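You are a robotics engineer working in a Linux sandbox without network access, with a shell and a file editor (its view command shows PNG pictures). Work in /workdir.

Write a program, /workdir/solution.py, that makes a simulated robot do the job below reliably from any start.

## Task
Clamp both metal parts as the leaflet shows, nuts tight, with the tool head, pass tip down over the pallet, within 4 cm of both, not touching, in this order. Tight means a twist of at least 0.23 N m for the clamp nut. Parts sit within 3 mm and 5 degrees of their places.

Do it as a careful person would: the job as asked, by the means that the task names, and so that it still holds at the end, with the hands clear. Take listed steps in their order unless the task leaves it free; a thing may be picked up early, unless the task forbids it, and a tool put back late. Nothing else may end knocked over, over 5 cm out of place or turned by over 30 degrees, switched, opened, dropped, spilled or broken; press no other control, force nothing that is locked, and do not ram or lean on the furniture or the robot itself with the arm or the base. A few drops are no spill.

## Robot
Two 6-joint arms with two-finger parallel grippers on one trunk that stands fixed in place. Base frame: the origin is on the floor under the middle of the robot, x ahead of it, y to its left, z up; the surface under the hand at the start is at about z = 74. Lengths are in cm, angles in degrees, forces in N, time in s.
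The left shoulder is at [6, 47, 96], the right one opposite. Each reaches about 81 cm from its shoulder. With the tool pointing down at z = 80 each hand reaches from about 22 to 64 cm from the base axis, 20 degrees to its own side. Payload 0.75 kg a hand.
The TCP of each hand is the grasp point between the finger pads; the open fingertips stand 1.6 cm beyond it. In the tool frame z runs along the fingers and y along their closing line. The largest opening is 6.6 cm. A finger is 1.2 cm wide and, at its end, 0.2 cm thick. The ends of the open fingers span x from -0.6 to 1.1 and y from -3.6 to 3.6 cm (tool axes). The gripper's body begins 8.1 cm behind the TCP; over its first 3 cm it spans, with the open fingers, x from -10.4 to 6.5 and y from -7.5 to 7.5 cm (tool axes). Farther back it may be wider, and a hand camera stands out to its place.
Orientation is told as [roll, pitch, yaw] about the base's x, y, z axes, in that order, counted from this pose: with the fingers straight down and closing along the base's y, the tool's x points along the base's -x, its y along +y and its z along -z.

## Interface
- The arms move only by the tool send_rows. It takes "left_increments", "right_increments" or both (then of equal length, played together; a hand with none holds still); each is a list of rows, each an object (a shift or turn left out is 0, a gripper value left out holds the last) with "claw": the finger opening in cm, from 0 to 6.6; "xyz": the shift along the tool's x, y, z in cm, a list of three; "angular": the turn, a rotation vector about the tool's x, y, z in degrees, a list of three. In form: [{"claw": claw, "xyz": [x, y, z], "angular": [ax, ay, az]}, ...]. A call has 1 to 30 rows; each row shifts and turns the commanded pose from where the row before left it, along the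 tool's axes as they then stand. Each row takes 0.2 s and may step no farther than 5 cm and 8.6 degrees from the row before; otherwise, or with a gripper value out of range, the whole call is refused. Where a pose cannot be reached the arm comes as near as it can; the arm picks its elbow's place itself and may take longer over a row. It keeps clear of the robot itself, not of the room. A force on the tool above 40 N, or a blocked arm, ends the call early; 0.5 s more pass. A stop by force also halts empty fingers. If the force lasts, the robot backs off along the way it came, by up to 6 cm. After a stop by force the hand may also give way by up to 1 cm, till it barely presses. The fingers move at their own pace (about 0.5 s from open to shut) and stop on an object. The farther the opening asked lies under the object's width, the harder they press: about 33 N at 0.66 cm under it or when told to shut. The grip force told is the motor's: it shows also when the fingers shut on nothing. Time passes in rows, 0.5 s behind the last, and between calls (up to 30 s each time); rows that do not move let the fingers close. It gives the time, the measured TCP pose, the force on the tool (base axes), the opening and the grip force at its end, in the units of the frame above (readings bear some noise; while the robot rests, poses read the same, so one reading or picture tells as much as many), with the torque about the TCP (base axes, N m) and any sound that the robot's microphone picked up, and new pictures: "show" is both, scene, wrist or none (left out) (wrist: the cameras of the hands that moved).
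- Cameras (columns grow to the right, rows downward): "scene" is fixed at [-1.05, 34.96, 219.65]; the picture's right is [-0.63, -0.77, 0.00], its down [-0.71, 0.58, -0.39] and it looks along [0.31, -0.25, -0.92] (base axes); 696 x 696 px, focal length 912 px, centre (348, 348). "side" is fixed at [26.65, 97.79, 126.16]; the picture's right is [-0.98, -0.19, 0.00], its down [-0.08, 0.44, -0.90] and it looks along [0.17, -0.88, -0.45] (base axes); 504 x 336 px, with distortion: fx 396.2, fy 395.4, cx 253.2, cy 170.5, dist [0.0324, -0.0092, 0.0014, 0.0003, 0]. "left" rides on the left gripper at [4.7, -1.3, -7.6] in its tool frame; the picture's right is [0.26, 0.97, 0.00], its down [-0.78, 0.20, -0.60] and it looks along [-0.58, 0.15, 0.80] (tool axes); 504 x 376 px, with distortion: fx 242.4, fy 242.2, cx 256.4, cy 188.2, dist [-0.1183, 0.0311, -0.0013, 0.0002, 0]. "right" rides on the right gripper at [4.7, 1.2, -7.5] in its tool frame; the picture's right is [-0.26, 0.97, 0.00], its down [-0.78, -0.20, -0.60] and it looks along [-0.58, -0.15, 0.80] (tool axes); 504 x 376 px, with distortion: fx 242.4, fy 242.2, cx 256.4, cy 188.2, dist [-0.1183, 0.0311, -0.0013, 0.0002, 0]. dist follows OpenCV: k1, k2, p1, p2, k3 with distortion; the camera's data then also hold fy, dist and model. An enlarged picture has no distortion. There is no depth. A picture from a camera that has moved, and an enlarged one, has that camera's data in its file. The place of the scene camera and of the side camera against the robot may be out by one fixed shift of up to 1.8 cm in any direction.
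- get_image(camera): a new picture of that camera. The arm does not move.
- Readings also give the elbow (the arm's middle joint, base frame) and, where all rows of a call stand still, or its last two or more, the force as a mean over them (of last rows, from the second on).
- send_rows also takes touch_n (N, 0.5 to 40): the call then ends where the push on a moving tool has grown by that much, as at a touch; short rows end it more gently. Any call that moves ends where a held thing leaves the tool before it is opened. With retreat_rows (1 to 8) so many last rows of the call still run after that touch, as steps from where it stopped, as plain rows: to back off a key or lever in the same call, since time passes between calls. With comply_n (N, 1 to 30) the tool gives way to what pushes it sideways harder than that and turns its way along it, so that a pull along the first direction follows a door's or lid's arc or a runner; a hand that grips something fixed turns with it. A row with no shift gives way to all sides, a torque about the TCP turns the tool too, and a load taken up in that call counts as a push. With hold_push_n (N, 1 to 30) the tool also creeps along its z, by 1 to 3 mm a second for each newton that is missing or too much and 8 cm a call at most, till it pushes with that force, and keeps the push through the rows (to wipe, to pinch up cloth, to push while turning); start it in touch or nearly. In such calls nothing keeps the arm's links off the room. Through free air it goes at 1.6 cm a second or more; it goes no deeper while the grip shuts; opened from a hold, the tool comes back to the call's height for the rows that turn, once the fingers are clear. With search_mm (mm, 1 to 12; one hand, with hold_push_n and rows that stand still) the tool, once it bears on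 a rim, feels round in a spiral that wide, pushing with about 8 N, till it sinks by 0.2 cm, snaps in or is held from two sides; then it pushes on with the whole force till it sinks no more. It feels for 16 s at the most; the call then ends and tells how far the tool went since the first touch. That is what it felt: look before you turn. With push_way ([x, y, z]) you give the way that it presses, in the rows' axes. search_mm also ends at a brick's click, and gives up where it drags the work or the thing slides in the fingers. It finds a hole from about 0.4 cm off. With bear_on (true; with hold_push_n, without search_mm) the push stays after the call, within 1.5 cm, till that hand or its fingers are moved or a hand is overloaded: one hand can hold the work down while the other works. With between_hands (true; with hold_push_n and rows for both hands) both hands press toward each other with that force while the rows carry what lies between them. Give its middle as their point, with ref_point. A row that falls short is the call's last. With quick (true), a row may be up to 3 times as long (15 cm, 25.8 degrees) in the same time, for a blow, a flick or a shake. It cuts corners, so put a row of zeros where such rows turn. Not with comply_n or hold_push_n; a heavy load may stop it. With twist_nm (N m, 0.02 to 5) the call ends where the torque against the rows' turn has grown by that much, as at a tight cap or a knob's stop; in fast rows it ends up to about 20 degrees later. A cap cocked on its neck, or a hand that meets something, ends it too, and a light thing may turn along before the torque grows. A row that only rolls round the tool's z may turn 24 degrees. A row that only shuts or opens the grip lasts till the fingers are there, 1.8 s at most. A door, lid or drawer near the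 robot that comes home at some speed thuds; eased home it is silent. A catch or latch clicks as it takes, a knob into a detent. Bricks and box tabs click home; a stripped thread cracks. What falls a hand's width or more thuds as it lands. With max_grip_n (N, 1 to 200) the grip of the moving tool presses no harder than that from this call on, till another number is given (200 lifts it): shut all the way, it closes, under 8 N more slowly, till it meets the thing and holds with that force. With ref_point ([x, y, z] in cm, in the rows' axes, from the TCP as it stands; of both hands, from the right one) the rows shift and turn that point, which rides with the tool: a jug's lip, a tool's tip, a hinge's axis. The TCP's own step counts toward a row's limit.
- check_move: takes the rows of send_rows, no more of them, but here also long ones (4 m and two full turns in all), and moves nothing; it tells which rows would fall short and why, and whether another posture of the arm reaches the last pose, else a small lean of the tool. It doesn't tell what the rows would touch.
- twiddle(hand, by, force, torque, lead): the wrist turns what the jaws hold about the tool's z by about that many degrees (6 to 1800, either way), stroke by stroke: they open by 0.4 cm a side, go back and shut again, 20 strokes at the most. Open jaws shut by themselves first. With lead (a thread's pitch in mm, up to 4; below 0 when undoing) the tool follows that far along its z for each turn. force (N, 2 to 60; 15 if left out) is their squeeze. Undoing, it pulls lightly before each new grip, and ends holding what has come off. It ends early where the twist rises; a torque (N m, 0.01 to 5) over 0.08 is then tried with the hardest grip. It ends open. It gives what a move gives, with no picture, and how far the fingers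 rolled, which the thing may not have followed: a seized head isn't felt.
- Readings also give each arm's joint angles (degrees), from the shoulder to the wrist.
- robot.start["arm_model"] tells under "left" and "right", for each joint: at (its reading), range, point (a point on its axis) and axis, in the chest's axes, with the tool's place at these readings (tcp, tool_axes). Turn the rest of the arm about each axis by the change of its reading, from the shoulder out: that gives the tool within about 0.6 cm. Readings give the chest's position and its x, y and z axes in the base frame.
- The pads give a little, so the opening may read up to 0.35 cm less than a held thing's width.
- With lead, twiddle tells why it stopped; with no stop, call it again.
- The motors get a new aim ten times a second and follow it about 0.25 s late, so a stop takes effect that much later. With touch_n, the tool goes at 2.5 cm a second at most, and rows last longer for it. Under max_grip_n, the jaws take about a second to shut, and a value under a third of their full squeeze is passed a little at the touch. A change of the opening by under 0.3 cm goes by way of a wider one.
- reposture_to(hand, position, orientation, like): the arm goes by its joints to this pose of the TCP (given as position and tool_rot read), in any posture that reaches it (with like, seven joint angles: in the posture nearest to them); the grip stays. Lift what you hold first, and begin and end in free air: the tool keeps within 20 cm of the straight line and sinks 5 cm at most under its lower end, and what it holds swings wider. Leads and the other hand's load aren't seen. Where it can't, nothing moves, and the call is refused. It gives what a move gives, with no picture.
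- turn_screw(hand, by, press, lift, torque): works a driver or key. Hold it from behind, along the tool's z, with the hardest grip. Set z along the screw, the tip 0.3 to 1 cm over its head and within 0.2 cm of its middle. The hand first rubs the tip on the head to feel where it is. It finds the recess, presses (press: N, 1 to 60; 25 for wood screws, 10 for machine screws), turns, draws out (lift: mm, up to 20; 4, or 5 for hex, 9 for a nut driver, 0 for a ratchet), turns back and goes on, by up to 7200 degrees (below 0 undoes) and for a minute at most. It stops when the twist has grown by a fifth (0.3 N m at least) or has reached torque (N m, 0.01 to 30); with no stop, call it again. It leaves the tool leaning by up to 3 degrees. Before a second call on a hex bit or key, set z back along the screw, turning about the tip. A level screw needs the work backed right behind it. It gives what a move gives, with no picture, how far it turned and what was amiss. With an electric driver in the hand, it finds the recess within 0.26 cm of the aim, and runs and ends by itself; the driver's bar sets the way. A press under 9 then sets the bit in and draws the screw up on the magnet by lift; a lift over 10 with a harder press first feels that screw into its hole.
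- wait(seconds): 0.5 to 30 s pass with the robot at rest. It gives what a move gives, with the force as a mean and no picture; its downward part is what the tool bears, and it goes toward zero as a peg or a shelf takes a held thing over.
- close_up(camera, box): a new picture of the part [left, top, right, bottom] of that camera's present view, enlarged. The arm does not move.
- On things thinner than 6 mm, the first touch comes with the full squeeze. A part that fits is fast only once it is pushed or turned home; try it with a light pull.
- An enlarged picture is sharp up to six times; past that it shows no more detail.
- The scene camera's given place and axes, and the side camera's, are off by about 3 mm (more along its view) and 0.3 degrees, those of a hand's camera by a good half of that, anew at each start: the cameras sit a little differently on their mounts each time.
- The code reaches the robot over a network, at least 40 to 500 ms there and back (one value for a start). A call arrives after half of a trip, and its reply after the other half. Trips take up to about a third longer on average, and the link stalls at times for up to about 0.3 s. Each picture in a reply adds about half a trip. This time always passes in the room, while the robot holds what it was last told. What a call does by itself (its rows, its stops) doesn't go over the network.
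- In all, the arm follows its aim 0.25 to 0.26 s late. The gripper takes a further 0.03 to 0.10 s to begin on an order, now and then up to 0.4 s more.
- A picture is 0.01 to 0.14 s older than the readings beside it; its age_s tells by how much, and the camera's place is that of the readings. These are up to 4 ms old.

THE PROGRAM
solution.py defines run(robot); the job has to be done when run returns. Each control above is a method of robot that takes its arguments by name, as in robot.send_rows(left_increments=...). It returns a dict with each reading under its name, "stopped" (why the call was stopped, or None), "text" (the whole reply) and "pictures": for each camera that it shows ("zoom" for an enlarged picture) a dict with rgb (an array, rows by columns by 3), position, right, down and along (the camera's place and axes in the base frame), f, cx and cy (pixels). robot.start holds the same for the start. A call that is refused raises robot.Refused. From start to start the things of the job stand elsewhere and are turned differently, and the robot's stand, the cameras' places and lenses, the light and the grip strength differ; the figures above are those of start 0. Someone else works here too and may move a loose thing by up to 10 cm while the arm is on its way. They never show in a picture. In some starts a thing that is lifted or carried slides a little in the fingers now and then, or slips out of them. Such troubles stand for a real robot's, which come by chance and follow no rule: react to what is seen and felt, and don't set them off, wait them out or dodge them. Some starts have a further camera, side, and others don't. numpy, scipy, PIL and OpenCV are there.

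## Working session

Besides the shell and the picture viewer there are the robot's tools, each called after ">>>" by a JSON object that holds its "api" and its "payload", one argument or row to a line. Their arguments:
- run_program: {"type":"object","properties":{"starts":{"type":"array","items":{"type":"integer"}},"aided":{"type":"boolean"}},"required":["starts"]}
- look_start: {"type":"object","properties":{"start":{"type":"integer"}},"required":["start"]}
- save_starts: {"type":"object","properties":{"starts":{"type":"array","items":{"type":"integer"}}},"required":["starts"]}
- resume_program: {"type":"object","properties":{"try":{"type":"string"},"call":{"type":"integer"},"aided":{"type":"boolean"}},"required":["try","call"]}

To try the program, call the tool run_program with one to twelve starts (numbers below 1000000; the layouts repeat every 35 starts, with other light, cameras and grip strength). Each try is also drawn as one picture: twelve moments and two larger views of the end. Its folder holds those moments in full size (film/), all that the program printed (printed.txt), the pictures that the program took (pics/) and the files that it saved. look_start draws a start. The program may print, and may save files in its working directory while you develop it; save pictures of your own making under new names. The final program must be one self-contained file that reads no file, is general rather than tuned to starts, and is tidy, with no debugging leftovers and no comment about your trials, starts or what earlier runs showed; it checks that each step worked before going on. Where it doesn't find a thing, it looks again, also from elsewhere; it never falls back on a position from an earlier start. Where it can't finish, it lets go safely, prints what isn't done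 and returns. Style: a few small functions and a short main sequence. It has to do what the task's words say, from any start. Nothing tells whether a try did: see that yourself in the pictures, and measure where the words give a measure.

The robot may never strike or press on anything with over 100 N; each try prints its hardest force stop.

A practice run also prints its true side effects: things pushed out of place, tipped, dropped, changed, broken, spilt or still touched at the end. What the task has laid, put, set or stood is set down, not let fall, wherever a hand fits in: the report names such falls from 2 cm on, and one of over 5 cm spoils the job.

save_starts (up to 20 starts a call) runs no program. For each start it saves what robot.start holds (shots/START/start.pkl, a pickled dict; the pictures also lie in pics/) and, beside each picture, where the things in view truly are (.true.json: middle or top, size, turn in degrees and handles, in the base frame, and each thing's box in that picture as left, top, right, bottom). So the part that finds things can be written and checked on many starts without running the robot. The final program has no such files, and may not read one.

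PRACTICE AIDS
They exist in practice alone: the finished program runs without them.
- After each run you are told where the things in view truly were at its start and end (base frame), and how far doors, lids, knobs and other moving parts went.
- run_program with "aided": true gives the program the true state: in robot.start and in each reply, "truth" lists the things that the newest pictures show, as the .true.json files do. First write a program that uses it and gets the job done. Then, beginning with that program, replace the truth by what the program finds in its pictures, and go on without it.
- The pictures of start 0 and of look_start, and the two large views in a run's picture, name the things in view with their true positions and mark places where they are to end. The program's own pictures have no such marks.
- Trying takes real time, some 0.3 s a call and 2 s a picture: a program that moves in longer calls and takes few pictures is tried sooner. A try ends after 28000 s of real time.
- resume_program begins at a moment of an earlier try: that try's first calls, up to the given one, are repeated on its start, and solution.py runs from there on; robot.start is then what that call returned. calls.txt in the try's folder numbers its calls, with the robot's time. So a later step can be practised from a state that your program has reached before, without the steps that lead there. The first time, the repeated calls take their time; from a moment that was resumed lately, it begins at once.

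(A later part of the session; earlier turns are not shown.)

```bash
cd /workdir; cat > /tmp/m2.py <<'E'
import json,glob
for s in range(20):
    T={}
    for f in glob.glob(f'shots/{s}/pics/*.true.json'):
        for t in json.load(open(f))['things']:
            T[(t['name'],tuple(t['centre']))]=t
    print('S',s,len(T))
    o=''
    for k in sorted(T):
        t=T[k]
        o+=f" {''.join(w[0] for w in t['name'].split())+t['name'].split()[-1][1:3]}:{t['centre'][0]:.0f},{t['centre'][1]:.0f},{t['centre'][2]:.1f}/{t['yaw']:.0f}"+(f"t{t['tilt']}" if t['tilt'] else '')
    print(o)
E
python3 /tmp/m2.py
```

```text
S 0 16
 cboa:44,-28,77.3/-90 cnut:30,-23,76.1/-21 cnut:35,-18,76.1/-130 cnut:51,-21,76.1/-64 dpin:29,4,75.3/13 dpin:42,32,76.1/99 hpos:56,22,75.3/8 hpos:66,33,75.3/14 hbla:52,35,76.7/-95 lstr:34,6,74.6/-80 lstr:47,-44,74.6/80 pal:44,5,77.8/-90 sstr:31,-46,74.6/124 thea:69,-34,76.1/-148t79 tins:43,46,76.7/-100 wboa:43,40,75.0/-95
S 1 16
 cboa:44,-32,77.3/-90 cnut:30,-24,76.1/-168 cnut:45,-46,75.3/99 cnut:52,-25,76.1/86 dpin:50,38,76.1/54 dpin:61,21,75.3/-94 hpos:46,46,75.3/105 hpos:50,21,75.3/110 hbla:69,34,75.9/-54 lstr:37,-44,74.6/-177 lstr:58,-16,74.6/-124 pal:35,-0,77.8/-91 sstr:51,-1,74.6/-104 thea:40,-25,77.1/-118t90 tins:49,11,75.9/69 wboa:44,32,75.0/-90
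S 2 16
 cboa:38,-22,77.3/-90 cnut:35,-36,75.3/-68 cnut:39,-26,76.1/12 cnut:43,-18,76.1/-87 dpin:42,41,76.1/-121 dpin:55,26,75.3/-115 hpos:31,39,76.1/-9 hpos:47,44,76.1/159 hbla:41,60,75.9/39 lea:68,13,87.3/-92 lstr:29,-35,75.1/112t8 lstr:60,-20,74.6/-20 pal:34,10,77.8/91 sstr:47,-4,74.6/-34 thea:37,-42,76.1/131t79 tins:56,55,76.3/87t9
S 3 16
 cboa:42,-44,77.3/-96 cnut:37,-35,76.1/111 cnut:49,-49,76.1/94 cnut:62,-39,75.3/4 dpin:28,-6,75.3/-132 dpin:58,14,76.1/147 hpos:42,36,75.3/5 hpos:63,39,75.3/-130 hbla:59,23,76.6/-12t10 lstr:34,-48,75.4/105 lstr:49,-37,75.4/160 pal:42,-11,77.8/-90 sstr:29,-15,74.6/-119 thea:59,-27,76.3/-146t90 tins:41,20,76.7/-89 wboa:43,22,75.0/-89
S 4 16
 cboa:42,-31,77.3/-86 cnut:43,-36,76.1/8 cnut:58,-37,76.1/-17 cnut:61,-16,75.3/99 dpin:29,43,76.1/166 dpin:34,24,75.3/31 hpos:35,32,76.1/34 hpos:58,17,75.3/-68 hbla:70,39,75.9/-172 lstr:30,-6,74.6/144 lstr:62,-25,74.6/-162 pal:44,4,77.8/-88 sstr:50,-38,75.4/119 thea:56,4,76.1/171t79 tins:40,47,76.7/-106 wboa:42,37,75.0/-92
S 5 16
 cboa:44,-28,77.3/-90 cnut:34,-12,75.3/176t180 cnut:35,-31,76.1/77 cnut:60,-18,75.3/-158 dpin:43,48,75.3/-80 dpin:54,23,75.3/-138 hpos:33,41,76.1/90 hpos:50,26,75.1/-1t90 hbla:60,50,76.4/-102t7 lstr:48,-22,75.8/160t8 lstr:54,-12,74.6/-99 pal:44,5,77.8/-90 sstr:31,-22,75.7/148t8 thea:31,-31,77.1/11t90 tins:42,32,76.7/113 wboa:44,38,75.0/-90
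S 6 16
 cboa:44,-42,77.3/-90 cnut:40,-58,75.3/-105t180 cnut:52,-54,75.3/149 cnut:56,-27,75.3/79 dpin:32,-9,75.3/-131 dpin:56,7,75.3/167 hpos:45,43,75.3/5 hpos:60,6,75.3/101 hbla:59,21,76.7/153 lstr:30,-57,74.6/113 lstr:31,-34,75.6/102t7 pal:44,-9,77.8/-88 sstr:62,-36,74.6/-64 thea:56,-45,77.1/-57t90 tins:40,31,76.7/103 wboa:45,25,75.0/-89
S 7 16
 cboa:44,-38,77.3/-90 cnut:53,-50,75.3/11 cnut:56,-44,76.1/-62 cnut:58,-34,76.1/-109 dpin:55,3,75.3/146 dpin:56,39,75.3/39 hpos:43,16,75.3/-94 hpos:58,10,75.3/132 hbla:55,24,76.7/-136 lstr:34,-50,75.0/-107t7 lstr:56,-6,74.6/-167 pal:43,-6,77.8/-90 sstr:32,-9,74.6/-8 thea:61,-11,76.3/-18t90 tins:39,36,76.7/92 wboa:44,28,75.0/-90
S 8 16
 cboa:44,-32,77.3/-90 cnut:29,-18,75.3/-144 cnut:35,-33,76.1/54 cnut:50,-45,75.3/-75 dpin:27,38,76.1/89 dpin:29,24,76.1/-86 hpos:53,44,75.3/40 hpos:56,18,75.3/-8 hbla:42,28,76.7/-133 lstr:35,-24,75.4/5 lstr:40,-50,74.6/-96 pal:44,-1,77.8/-94 sstr:31,-6,74.6/-86 thea:53,-22,76.6/112t71 tins:41,45,76.5/-71t5 wboa:42,32,75.0/-87
S 9 16
 cboa:44,-39,77.3/-86 cnut:34,-41,76.1/-70 cnut:35,-33,76.1/-46 cnut:55,-25,75.3/-85 dpin:27,26,74.6/-90t90 dpin:30,8,75.3/-29 hpos:32,-1,75.3/154 hpos:73,24,75.3/-31 hbla:45,39,76.5/-104t8 lstr:46,-34,75.9/109 lstr:59,-34,75.4/-50 pal:42,-5,77.8/-91 sstr:50,-51,75.0/83t8 thea:62,-10,76.1/7t79 tins:59,36,76.6/159t6 wboa:44,28,75.0/-90
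S 10 16
 cboa:44,-38,77.3/-90 cnut:43,-47,76.1/158 cnut:53,-39,76.1/-95 cnut:58,-55,75.3/-110 dpin:29,8,75.3/31 dpin:32,10,75.3/-130 hpos:37,35,76.1/0 hpos:62,38,75.3/-88 hbla:42,28,76.7/4 lstr:58,-32,75.4/180 lstr:58,-8,74.6/42 pal:41,-6,77.8/-90 sstr:49,-32,75.4/-117 thea:54,-12,76.1/27t79 tins:49,45,75.9/106 wboa:44,28,75.0/-90
S 11 16
 cboa:44,-28,77.3/-90 cnut:29,-39,75.3/-12 cnut:36,-32,76.1/-19 cnut:52,-41,75.3/169 dpin:31,24,75.3/-146 dpin:37,35,76.1/77 hpos:42,34,76.1/-75 hpos:54,17,75.3/-47 hbla:45,51,76.4/53t7 lstr:39,-41,74.6/-165 lstr:47,-20,75.7/82t7 pal:44,5,77.8/-90 sstr:30,-31,75.4/-77 thea:56,-10,76.1/152t79 tins:35,48,76.7/-78t7 wboa:45,38,75.0/-85
S 12 16
 cboa:44,-42,77.3/-90 cnut:39,-44,76.1/174 cnut:44,-45,76.1/-147 cnut:58,-51,76.1/152 dpin:50,33,75.3/109 dpin:60,34,75.3/-16 hpos:55,8,75.3/-116 hpos:56,0,75.3/-177 hbla:52,24,76.7/128 lstr:56,-23,74.6/-69 lstr:62,-44,75.0/-142t7 pal:42,-10,77.8/-93 sstr:55,-7,74.6/30 thea:37,-48,76.9/10t79 tins:35,31,76.7/-140 wboa:44,22,75.0/-90
S 13 16
 cboa:50,-32,77.3/-91 cnut:36,-29,76.1/140 cnut:60,-41,76.1/-47 cnut:68,-26,75.3/-163 dpin:49,42,76.1/53 dpin:55,37,76.1/115 hpos:34,39,76.1/59 hpos:65,42,75.3/-15 hbla:58,26,76.7/14 lstr:36,-19,75.0/-79t7 lstr:45,-35,75.5/-116t2 pal:49,-1,77.8/-94 sstr:62,-17,74.6/-85 thea:55,-34,77.1/-89t90 tins:44,32,76.7/-96 wboa:46,33,75.0/-96
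S 14 15
 cnut:33,-4,75.3/56 cnut:60,-25,75.3/-87 cnut:68,-16,75.3/-123 dpin:56,20,75.3/-90 dpin:59,33,75.3/-147 hpos:29,45,76.1/38 hpos:56,26,75.3/178 hbla:66,52,75.9/129 lstr:30,15,74.6/146 lstr:38,-32,75.3/120t11 pal:45,10,77.8/-87 sstr:43,-15,75.4/-114 thea:51,-14,76.8/113t79 tins:58,40,76.7/-174 wboa:44,42,75.0/-90
S 15 16
 cboa:44,-34,77.3/-87 cnut:30,-31,76.1/-135 cnut:39,-38,76.1/79 cnut:47,-48,75.3/8 dpin:50,44,75.3/133 dpin:58,21,75.3/-79 hpos:38,34,76.1/0 hpos:61,38,75.3/-173 hbla:34,46,76.3/9t6 lstr:56,-37,75.4/94 lstr:58,-12,74.6/-7 pal:45,-1,77.8/-92 sstr:57,-25,75.4/-176 thea:37,-20,76.1/169t79 tins:54,29,76.7/24 wboa:44,32,75.0/-90
S 16 15
 cboa:44,-28,77.3/-90 cnut:31,-37,76.1/139 cnut:37,-39,75.3/102 cnut:50,-40,75.3/155 dpin:40,50,75.3/78 dpin:60,21,75.3/-70 hpos:60,28,75.3/-144 hpos:62,48,75.3/-115 hbla:52,37,76.7/22 lstr:34,-20,75.8/-117t6 lstr:60,-34,75.1/66t13 pal:47,6,77.8/-78 sstr:60,-14,74.6/98 thea:49,-32,77.1/-173t90 tins:37,41,76.7/123
S 17 16
 cboa:48,-32,77.3/-90 cnut:34,-1,75.3/37 cnut:54,-37,76.1/-5 cnut:64,-18,75.3/11 dpin:57,46,75.3/-113 dpin:62,1,75.3/-113 hpos:39,39,76.1/53 hpos:60,33,76.1/119 hbla:72,31,75.9/156 lstr:46,-45,75.1/-136t9 lstr:66,-32,75.1/-65t10 pal:49,1,77.8/-85 sstr:37,-30,75.8/-90t10 thea:55,-25,77.1/140t90 tins:46,31,76.7/-90 wboa:48,32,75.0/-90
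S 18 16
 cboa:48,-34,77.3/-84 cnut:34,-19,75.3/-158 cnut:60,-15,75.3/159 cnut:61,-41,76.1/-97 dpin:35,12,75.3/130 dpin:62,8,75.3/-133 hpos:32,22,75.3/109 hpos:66,29,75.3/-78 hbla:48,30,76.7/165 lstr:38,-36,75.4/-133 lstr:69,-33,74.6/-25 pal:48,0,77.8/-90 sstr:35,-11,74.6/84 thea:53,-27,77.1/151t90 tins:43,42,76.7/35 wboa:48,32,75.0/-90
S 19 16
 cboa:48,-42,77.3/-90 cnut:34,-8,75.3/50 cnut:49,-56,75.3/-68 cnut:62,-33,76.1/-57 dpin:38,-15,75.3/-16 dpin:62,2,75.3/-111 hpos:37,6,75.3/2 hpos:56,34,75.3/178 hbla:71,23,75.9/-11 lstr:38,-58,74.6/41 lstr:45,-33,75.4/-10 pal:51,-10,77.8/-92 sstr:66,-38,75.0/162t8 thea:65,-48,76.3/110t90 tins:49,18,76.7/88 wboa:48,22,75.0/-90
```

View /workdir/view/scenes0.png

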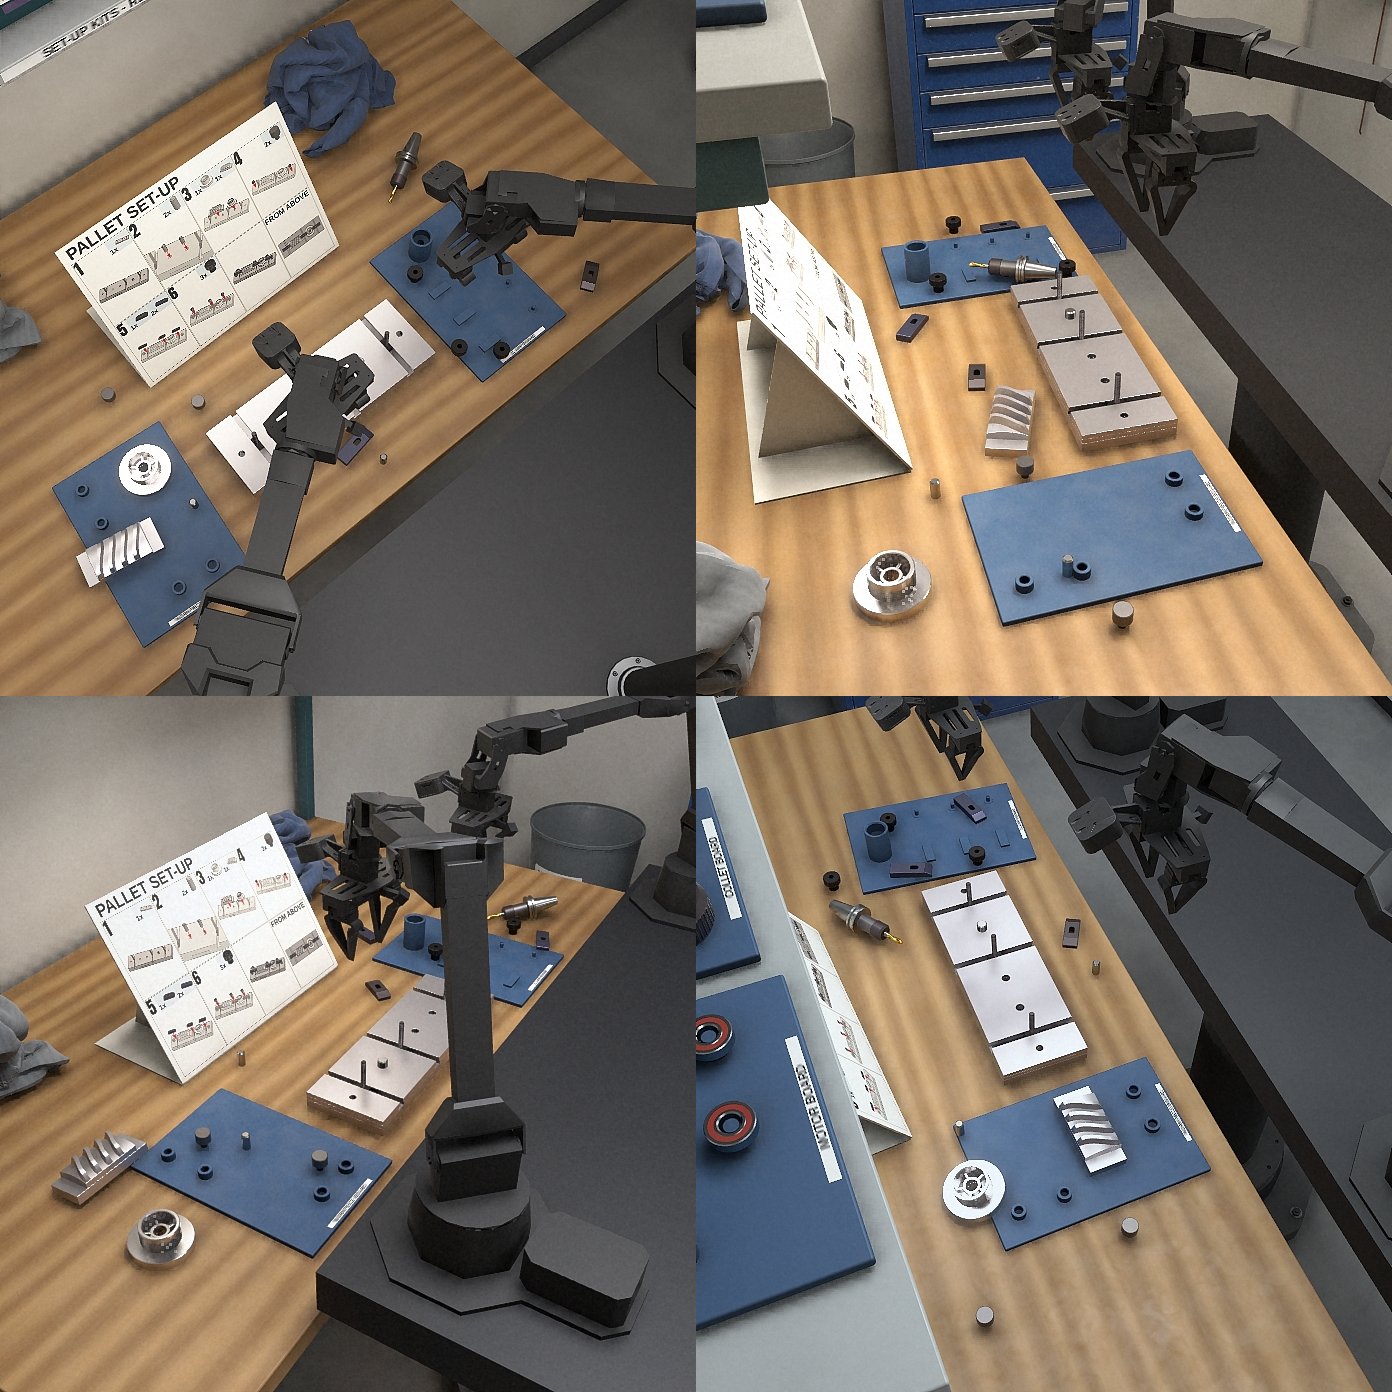

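View /workdir/view/scenes1.png

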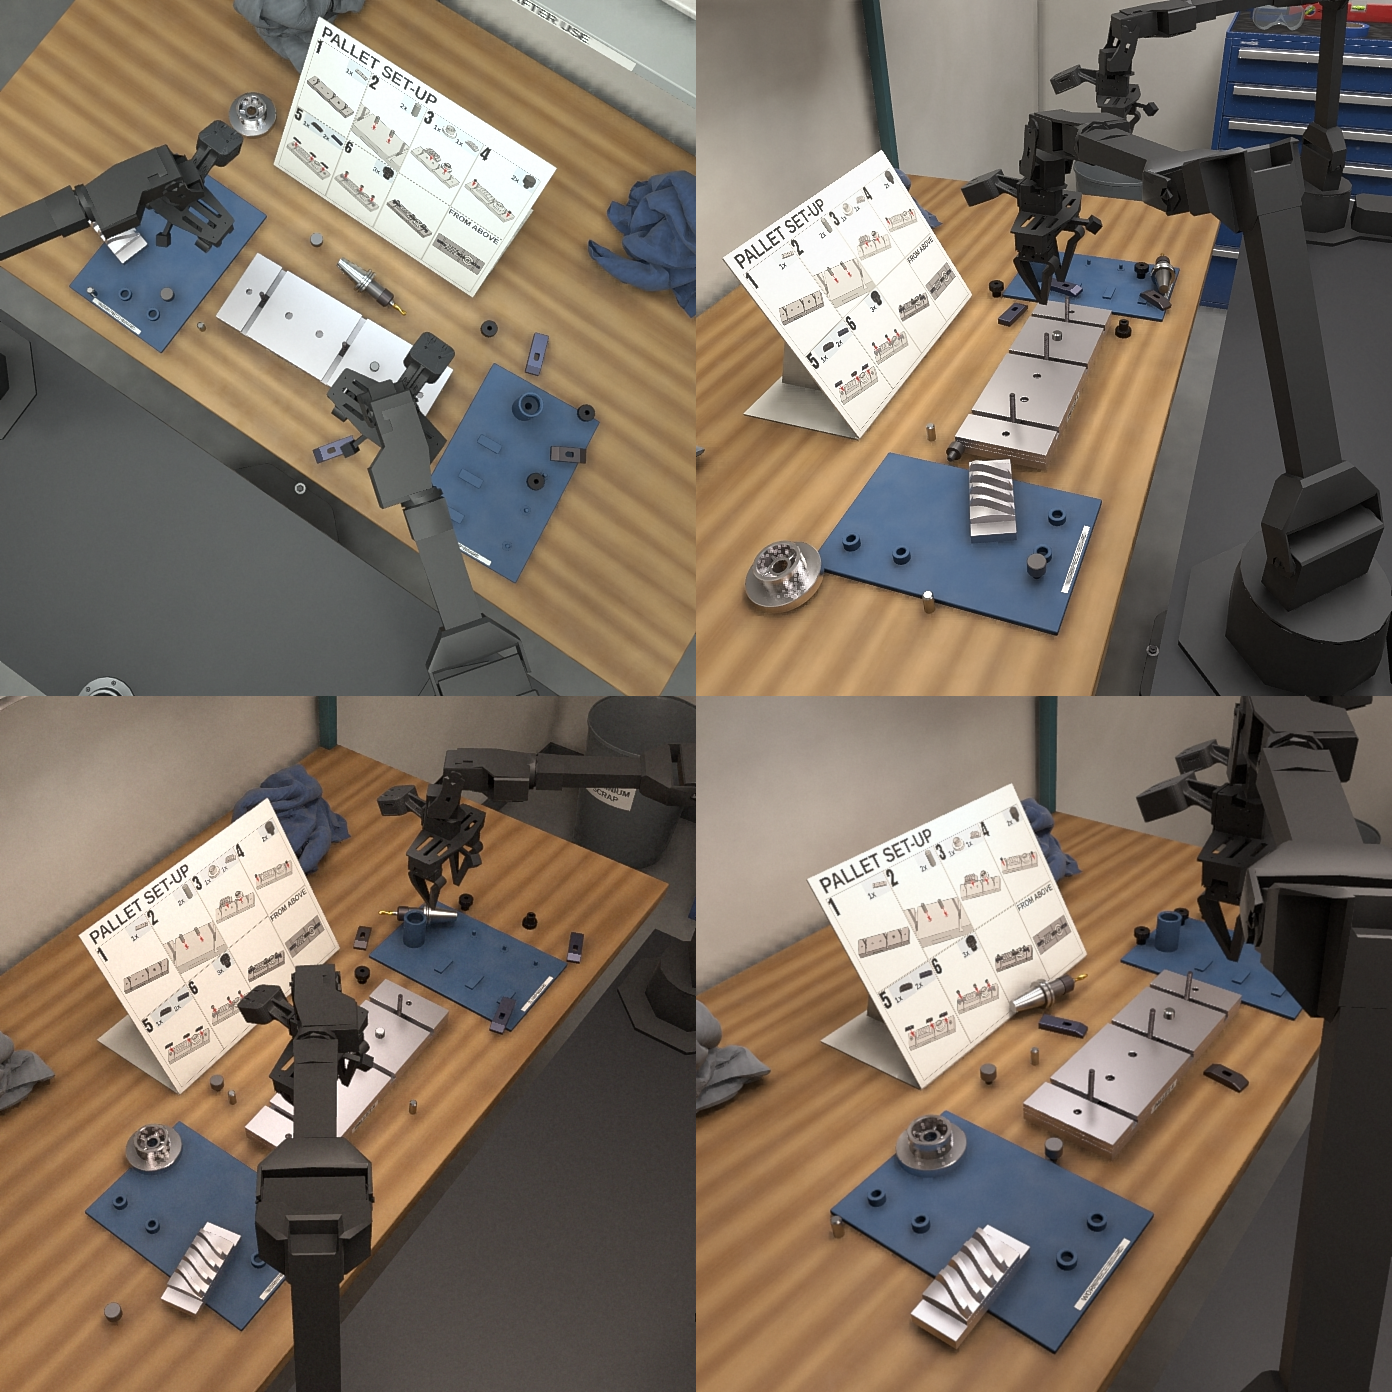

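View /workdir/view/scenes2.png

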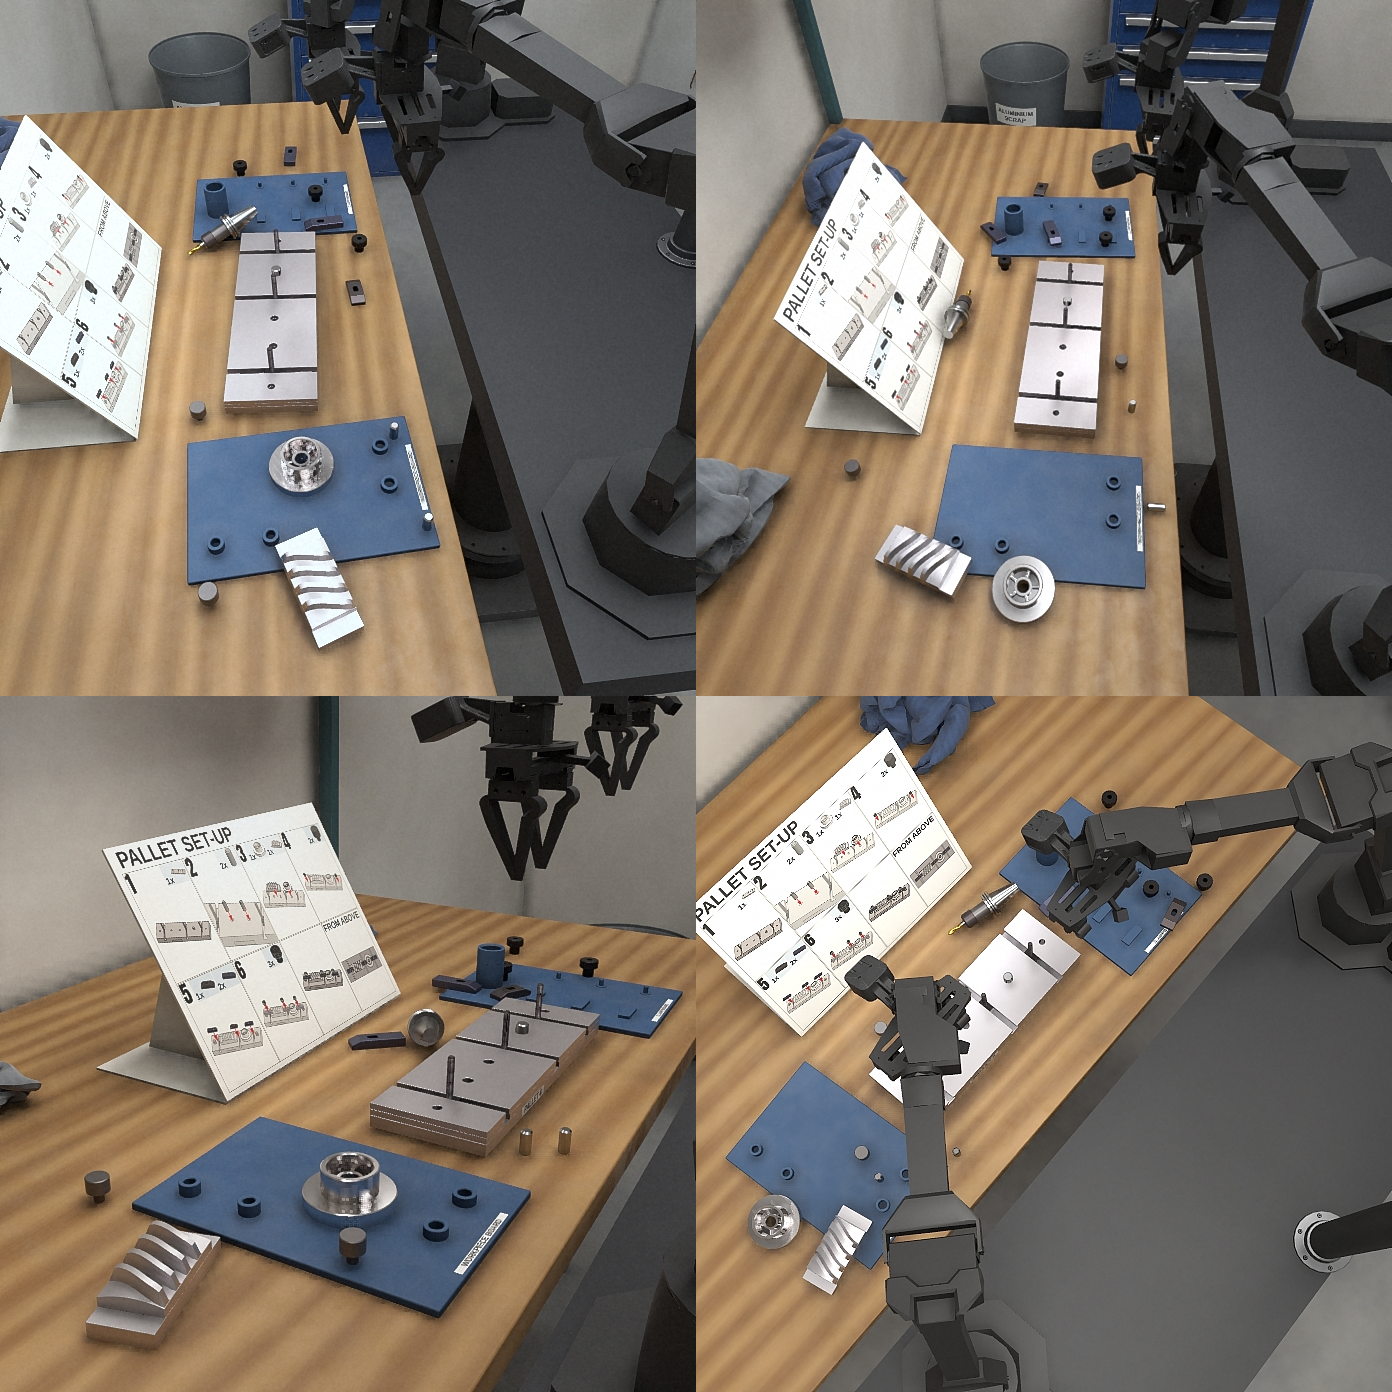

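View /workdir/view/scenes3.png

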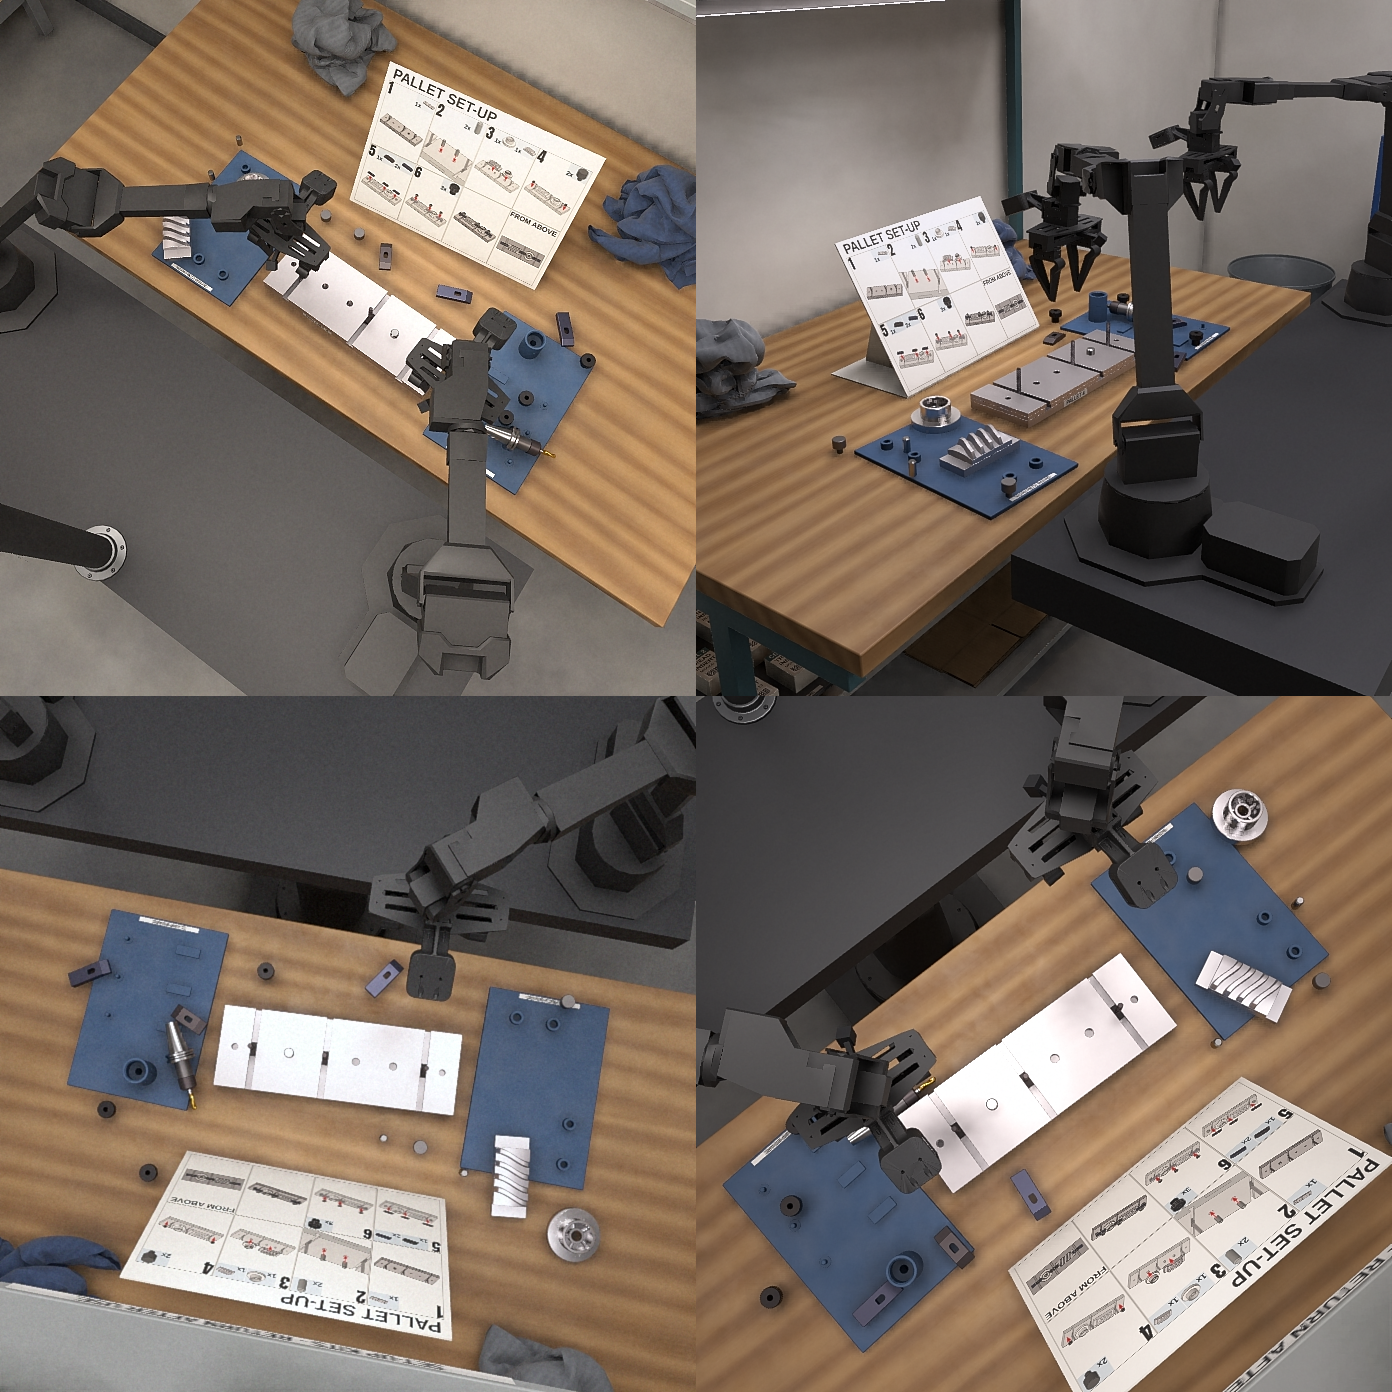

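View /workdir/view/scenes4.png

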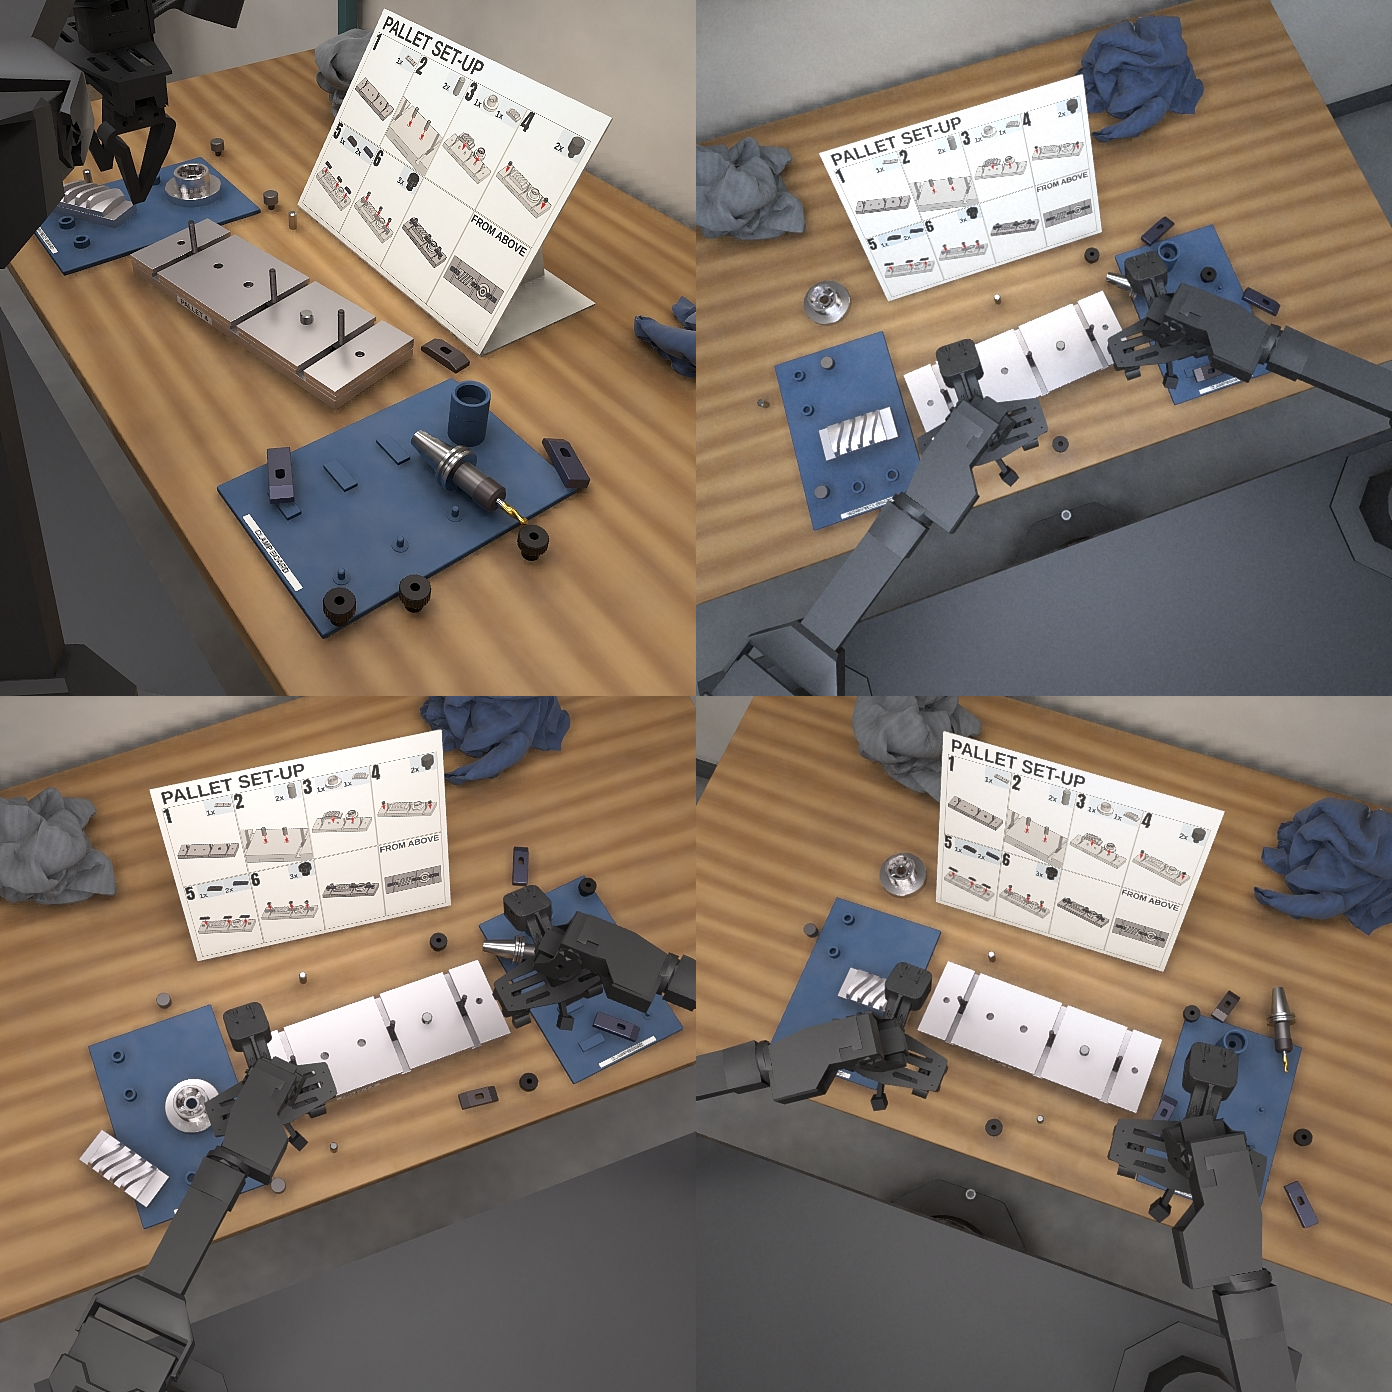

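```bash
cd /workdir; which gcc g++ cc clang
cat > solution.py <<'E'
import pickle, time, os
import numpy as np
from scipy.spatial.transform import Rotation as Rot
R0=np.diag([-1.,1,-1])
def rot(rpy): return Rot.from_euler('xyz',rpy,degrees=True).as_matrix()@R0
class Arm:
    def __init__(s,robot,h):
        s.r=robot;s.h=h;s.p=np.array(robot.start[h+'_position']);s.R=rot(robot.start[h+'_tool_rot'])
    def go(s,p,R=None,step=3.,hold=0,**k):
        p=np.array(p,float);R=s.R if R is None else R
        rv=Rot.from_matrix(s.R.T@R).as_rotvec()
        n=int(max(1,np.ceil(np.linalg.norm(p-s.p)/step),np.ceil(np.degrees(np.linalg.norm(rv))/8)))
        rows=[];Rc=s.R
        for i in range(n):
            rows.append({'xyz':list(Rc.T@(p-s.p)/n),'angular':list(np.degrees(rv)/n)})
            Rc=Rc@Rot.from_rotvec(rv/n).as_matrix()
        rows+=[{}]*hold
        t=time.time()
        o=s.r.send_rows(**{s.h+'_increments':rows},**k)
        s.p=p;s.R=R
        e=np.array(o[s.h+'_position'])-p
        er=np.degrees(Rot.from_matrix(rot(o[s.h+'_tool_rot'])@R.T).as_rotvec())
        print(s.h,'cmd',p.round(2),'err',e.round(2),er.round(1),'F',o[s.h+'_wrist_force'],'q',o[s.h+'_joint angles'],o['time_s'],o['stopped'],round(time.time()-t,1))
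        return o
def run(robot):
    print(os.getcwd(),os.listdir('.'),os.cpu_count())
    L=Arm(robot,'left');Rr=Arm(robot,'right')
    Rr.go([30,-45,105],rot([0,0,0]))
    o=L.go([38,15,95],rot([0,0,0]));print(o['text'])
    L.go(L.p);L.go(L.p,hold=4)
    for ax in range(3):
        for sg in (1,-1):
            for i in range(8):
                d=np.zeros(3);d[ax]=.15*sg
                L.go(L.p+d)
    for p,rpy in [([35,15,100],[0,0,0]),([38,12,90],[0,0,0]),([38,12,90],[0,0,-45]),([40,18,88],[0,0,-90]),([40,8,90],[0,20,-45]),([40,2,92],[0,-20,-45])]:
        o=L.go(p,rot(rpy),hold=2,show='wrist')
    t=time.time()
    o=robot.close_up(camera='left',box=[126,94,378,282]);print(o['text'],{k:v for k,v in o['pictures']['zoom'].items() if k!='rgb'},o['pictures']['zoom']['rgb'].shape,time.time()-t,o.keys())
    o=robot.close_up(camera='left',box=[200,100,300,200]);print(o['text'],o['pictures']['zoom']['rgb'].shape)
    o=robot.close_up(camera='left',box=[0,0,504,376]);print(o['text'],o['pictures']['zoom']['rgb'].shape)
    o=robot.get_image(camera='left');print(o['text'],o.keys())
    o=robot.get_image(camera='scene')
    print(robot.check_move(left_increments=[{'xyz':[-30,0,0]}])['text'])
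E
```

```text
which: no gcc in (/usr/local/sbin:/usr/local/bin:/usr/sbin:/usr/bin:/sbin:/bin)
which: no g++ in (/usr/local/sbin:/usr/local/bin:/usr/sbin:/usr/bin:/sbin:/bin)
which: no cc in (/usr/local/sbin:/usr/local/bin:/usr/sbin:/usr/bin:/sbin:/bin)
which: no clang in (/usr/local/sbin:/usr/local/bin:/usr/sbin:/usr/bin:/sbin:/bin)
```

>>> {"api": "run_program", "payload": {
  "starts": [0]
}}

```text
start 0: the program ran to its end; ended at 55 s after 64 calls; force stops 0; side effects: none; picture: runs/003_start0/film.png
truly, at the start (base frame, cm): pallet middle [43.5, 5.0, 77.8], turned -90.0 degrees; dowel pin middle [42.0, 32.4, 76.1], turned 99.0 degrees; dowel pin middle [28.7, 4.3, 75.3], turned 13.0 degrees; tread insert middle [43.0, 45.6, 76.7], turned -100.0 degrees; hub blank middle [51.5, 35.2, 76.7], turned -95.0 degrees; heel post middle [55.5, 21.9, 75.3], turned 8.0 degrees; heel post middle [66.1, 32.7, 75.3], turned 14.0 degrees; long strap middle [33.6, 6.2, 74.6], turned -80.0 degrees; long strap middle [47.1, -44.3, 74.6], turned 80.0 degrees; short strap middle [31.4, -46.0, 74.6], turned 124.0 degrees; clamp nut middle [30.3, -23.1, 76.1], turned -21.0 degrees; clamp nut middle [50.6, -21.4, 76.1], turned -64.0 degrees; clamp nut middle [35.2, -17.9, 76.1], turned -130.0 degrees; tool head middle [68.9, -34.4, 76.1], turned -148.0 degrees; clamp board middle [43.5, -27.5, 77.3], turned -90.0 degrees; workpiece board middle [43.4, 39.9, 75.0], turned -95.0 degrees
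truly, at the end (base frame, cm): pallet middle [43.5, 5.0, 77.8], turned -90.0 degrees; dowel pin middle [42.0, 32.4, 76.1], turned 99.0 degrees; dowel pin middle [28.7, 4.3, 75.3], turned 13.0 degrees; tread insert middle [43.0, 45.6, 76.7], turned -100.0 degrees; hub blank middle [51.5, 35.2, 76.7], turned -95.0 degrees; heel post middle [55.5, 21.9, 75.3], turned 8.0 degrees; heel post middle [66.1, 32.7, 75.3], turned 14.0 degrees; long strap middle [33.6, 6.2, 74.6], turned -80.0 degrees; long strap middle [47.1, -44.3, 74.6], turned 80.0 degrees; short strap middle [31.4, -46.0, 74.6], turned 124.0 degrees; clamp nut middle [30.3, -23.1, 76.1], turned -21.0 degrees; clamp nut middle [50.6, -21.4, 76.1], turned -64.0 degrees; clamp nut middle [35.2, -17.9, 76.1], turned -130.0 degrees; tool head middle [68.9, -34.4, 76.1], turned -148.0 degrees; clamp board middle [43.5, -27.5, 77.3], turned -90.0 degrees; leaflet middle [73.5, 5.8, 87.3], turned -88.0 degrees
.2] q [44.8, 20.1, 0.0, 82.1, 0.3, 78.2, 44.5] 37.9 None 0.6
left cmd [38.   15.   95.75] err [-0.06  0.13  0.02] [ 0.   0.3 -0.2] F [2.1, -2.0, 1.4] q [44.8, 20.1, 0.0, 82.1, 0.3, 78.0, 44.5] 38.6 None 1.3
left cmd [38.  15.  95.6] err [-0.01  0.08  0.16] [-0.1  0.2 -0.2] F [5.0, -4.5, 3.7] q [44.8, 20.1, 0.0, 82.2, 0.3, 77.8, 44.5] 39.4 None 0.7
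left cmd [38.   15.   95.45] err [0.09 0.01 0.3 ] [-0.3  0.  -0.2] F [4.2, -4.6, 5.5] q [44.8, 20.1, 0.0, 82.2, 0.3, 77.5, 44.5] 40.2 None 0.8
left cmd [38.  15.  95.3] err [ 0.11 -0.02  0.41] [-0.4 -0.1 -0.2] F [4.8, -5.1, 4.8] q [44.8, 20.1, 0.0, 82.3, 0.3, 77.3, 44.5] 40.9 None 0.7
left cmd [38.   15.   95.15] err [ 0.09 -0.01  0.41] [-0.4 -0.1 -0.2] F [4.8, -3.8, 4.6] q [44.8, 20.1, 0.0, 82.5, 0.3, 77.0, 44.5] 41.7 None 0.6
left cmd [38. 15. 95.] err [ 0.1  -0.01  0.5 ] [-0.5 -0.2 -0.2] F [3.9, -4.6, 6.2] q [44.8, 20.1, 0.0, 82.7, 0.3, 76.7, 44.5] 42.5 None 0.6
left cmd [ 35.  15. 100.] err [ 0.07  0.14 -1.16] [ 0.9  1.2 -0.2] F [0.0, 1.4, -8.2] q [47.5, 15.9, 0.0, 82.5, 0.3, 83.1, 47.2] 43.8 None 1.8
left cmd [38. 12. 90.] err [-0.29  0.14  0.27] [-0.1  0.2 -0.2] F [-10.3, 11.2, -0.7] q [47.6, 26.8, 0.0, 82.4, 0.3, 71.0, 47.3] 45.6 None 2.9
left cmd [38. 12. 90.] err [-0.13  0.02  0.31] [-0.3 -0.   0.2] F [-8.5, 8.9, 0.4] q [47.6, 26.9, 0.0, 82.1, 0.2, 70.9, 2.7] 47.8 None 2.5
left cmd [40. 18. 88.] err [-0.17 -0.09 -0.84] [0.7 1.1 0.2] F [13.2, -11.6, -2.1] q [40.6, 25.4, 0.0, 91.2, 0.2, 64.7, -49.2] 50.0 None 3.0
left cmd [40.  8. 90.] err [ 0.27 -0.23  0.68] [-0.8 -0.7 -0.1] F [-0.2, 0.0, 3.0] q [48.4, 58.6, 0.0, 25.7, 1.3, 114.6, 3.6] 52.4 None 3.8
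left cmd [40.  2. 92.] err [ 0.09  0.1  -1.4 ] [ 1.5  0.9 -0. ] F [13.9, -17.4, -0.2] q [53.9, 33.1, 0.0, 73.0, -3.8, 56.0, 10.4] 54.4 None 2.6
1.90 times; it has an f, cx and cy of its own {'position': array([34.35,  6.  , 96.18]), 'right': array([ 0.5154,  0.8538, -0.0731]), 'down': array([ 0.5297, -0.2503,  0.8104]), 'along': array([ 0.6736, -0.4565, -0.5812]), 'f': 460.5, 'cx': 261.3, 'cy': 187.9, 'age_s': 0.044} (376, 504, 3) 0.7336015701293945 dict_keys(['stopped', 'text', '1.90 times; it has an f, cx and cy of its own', 'pictures'])
3.69 times; it has an f, cx and cy of its own (376, 504, 3)
0.89 times; it has an f, cx and cy of its own (376, 504, 3)
taken dict_keys(['stopped', 'text', 'taken', 'pictures'])
left hand would fall short: row 1 (row 1: the arm is stretched; short by 21.4 cm and 0.0 degrees; no clear posture reaches the last pose from here)
```

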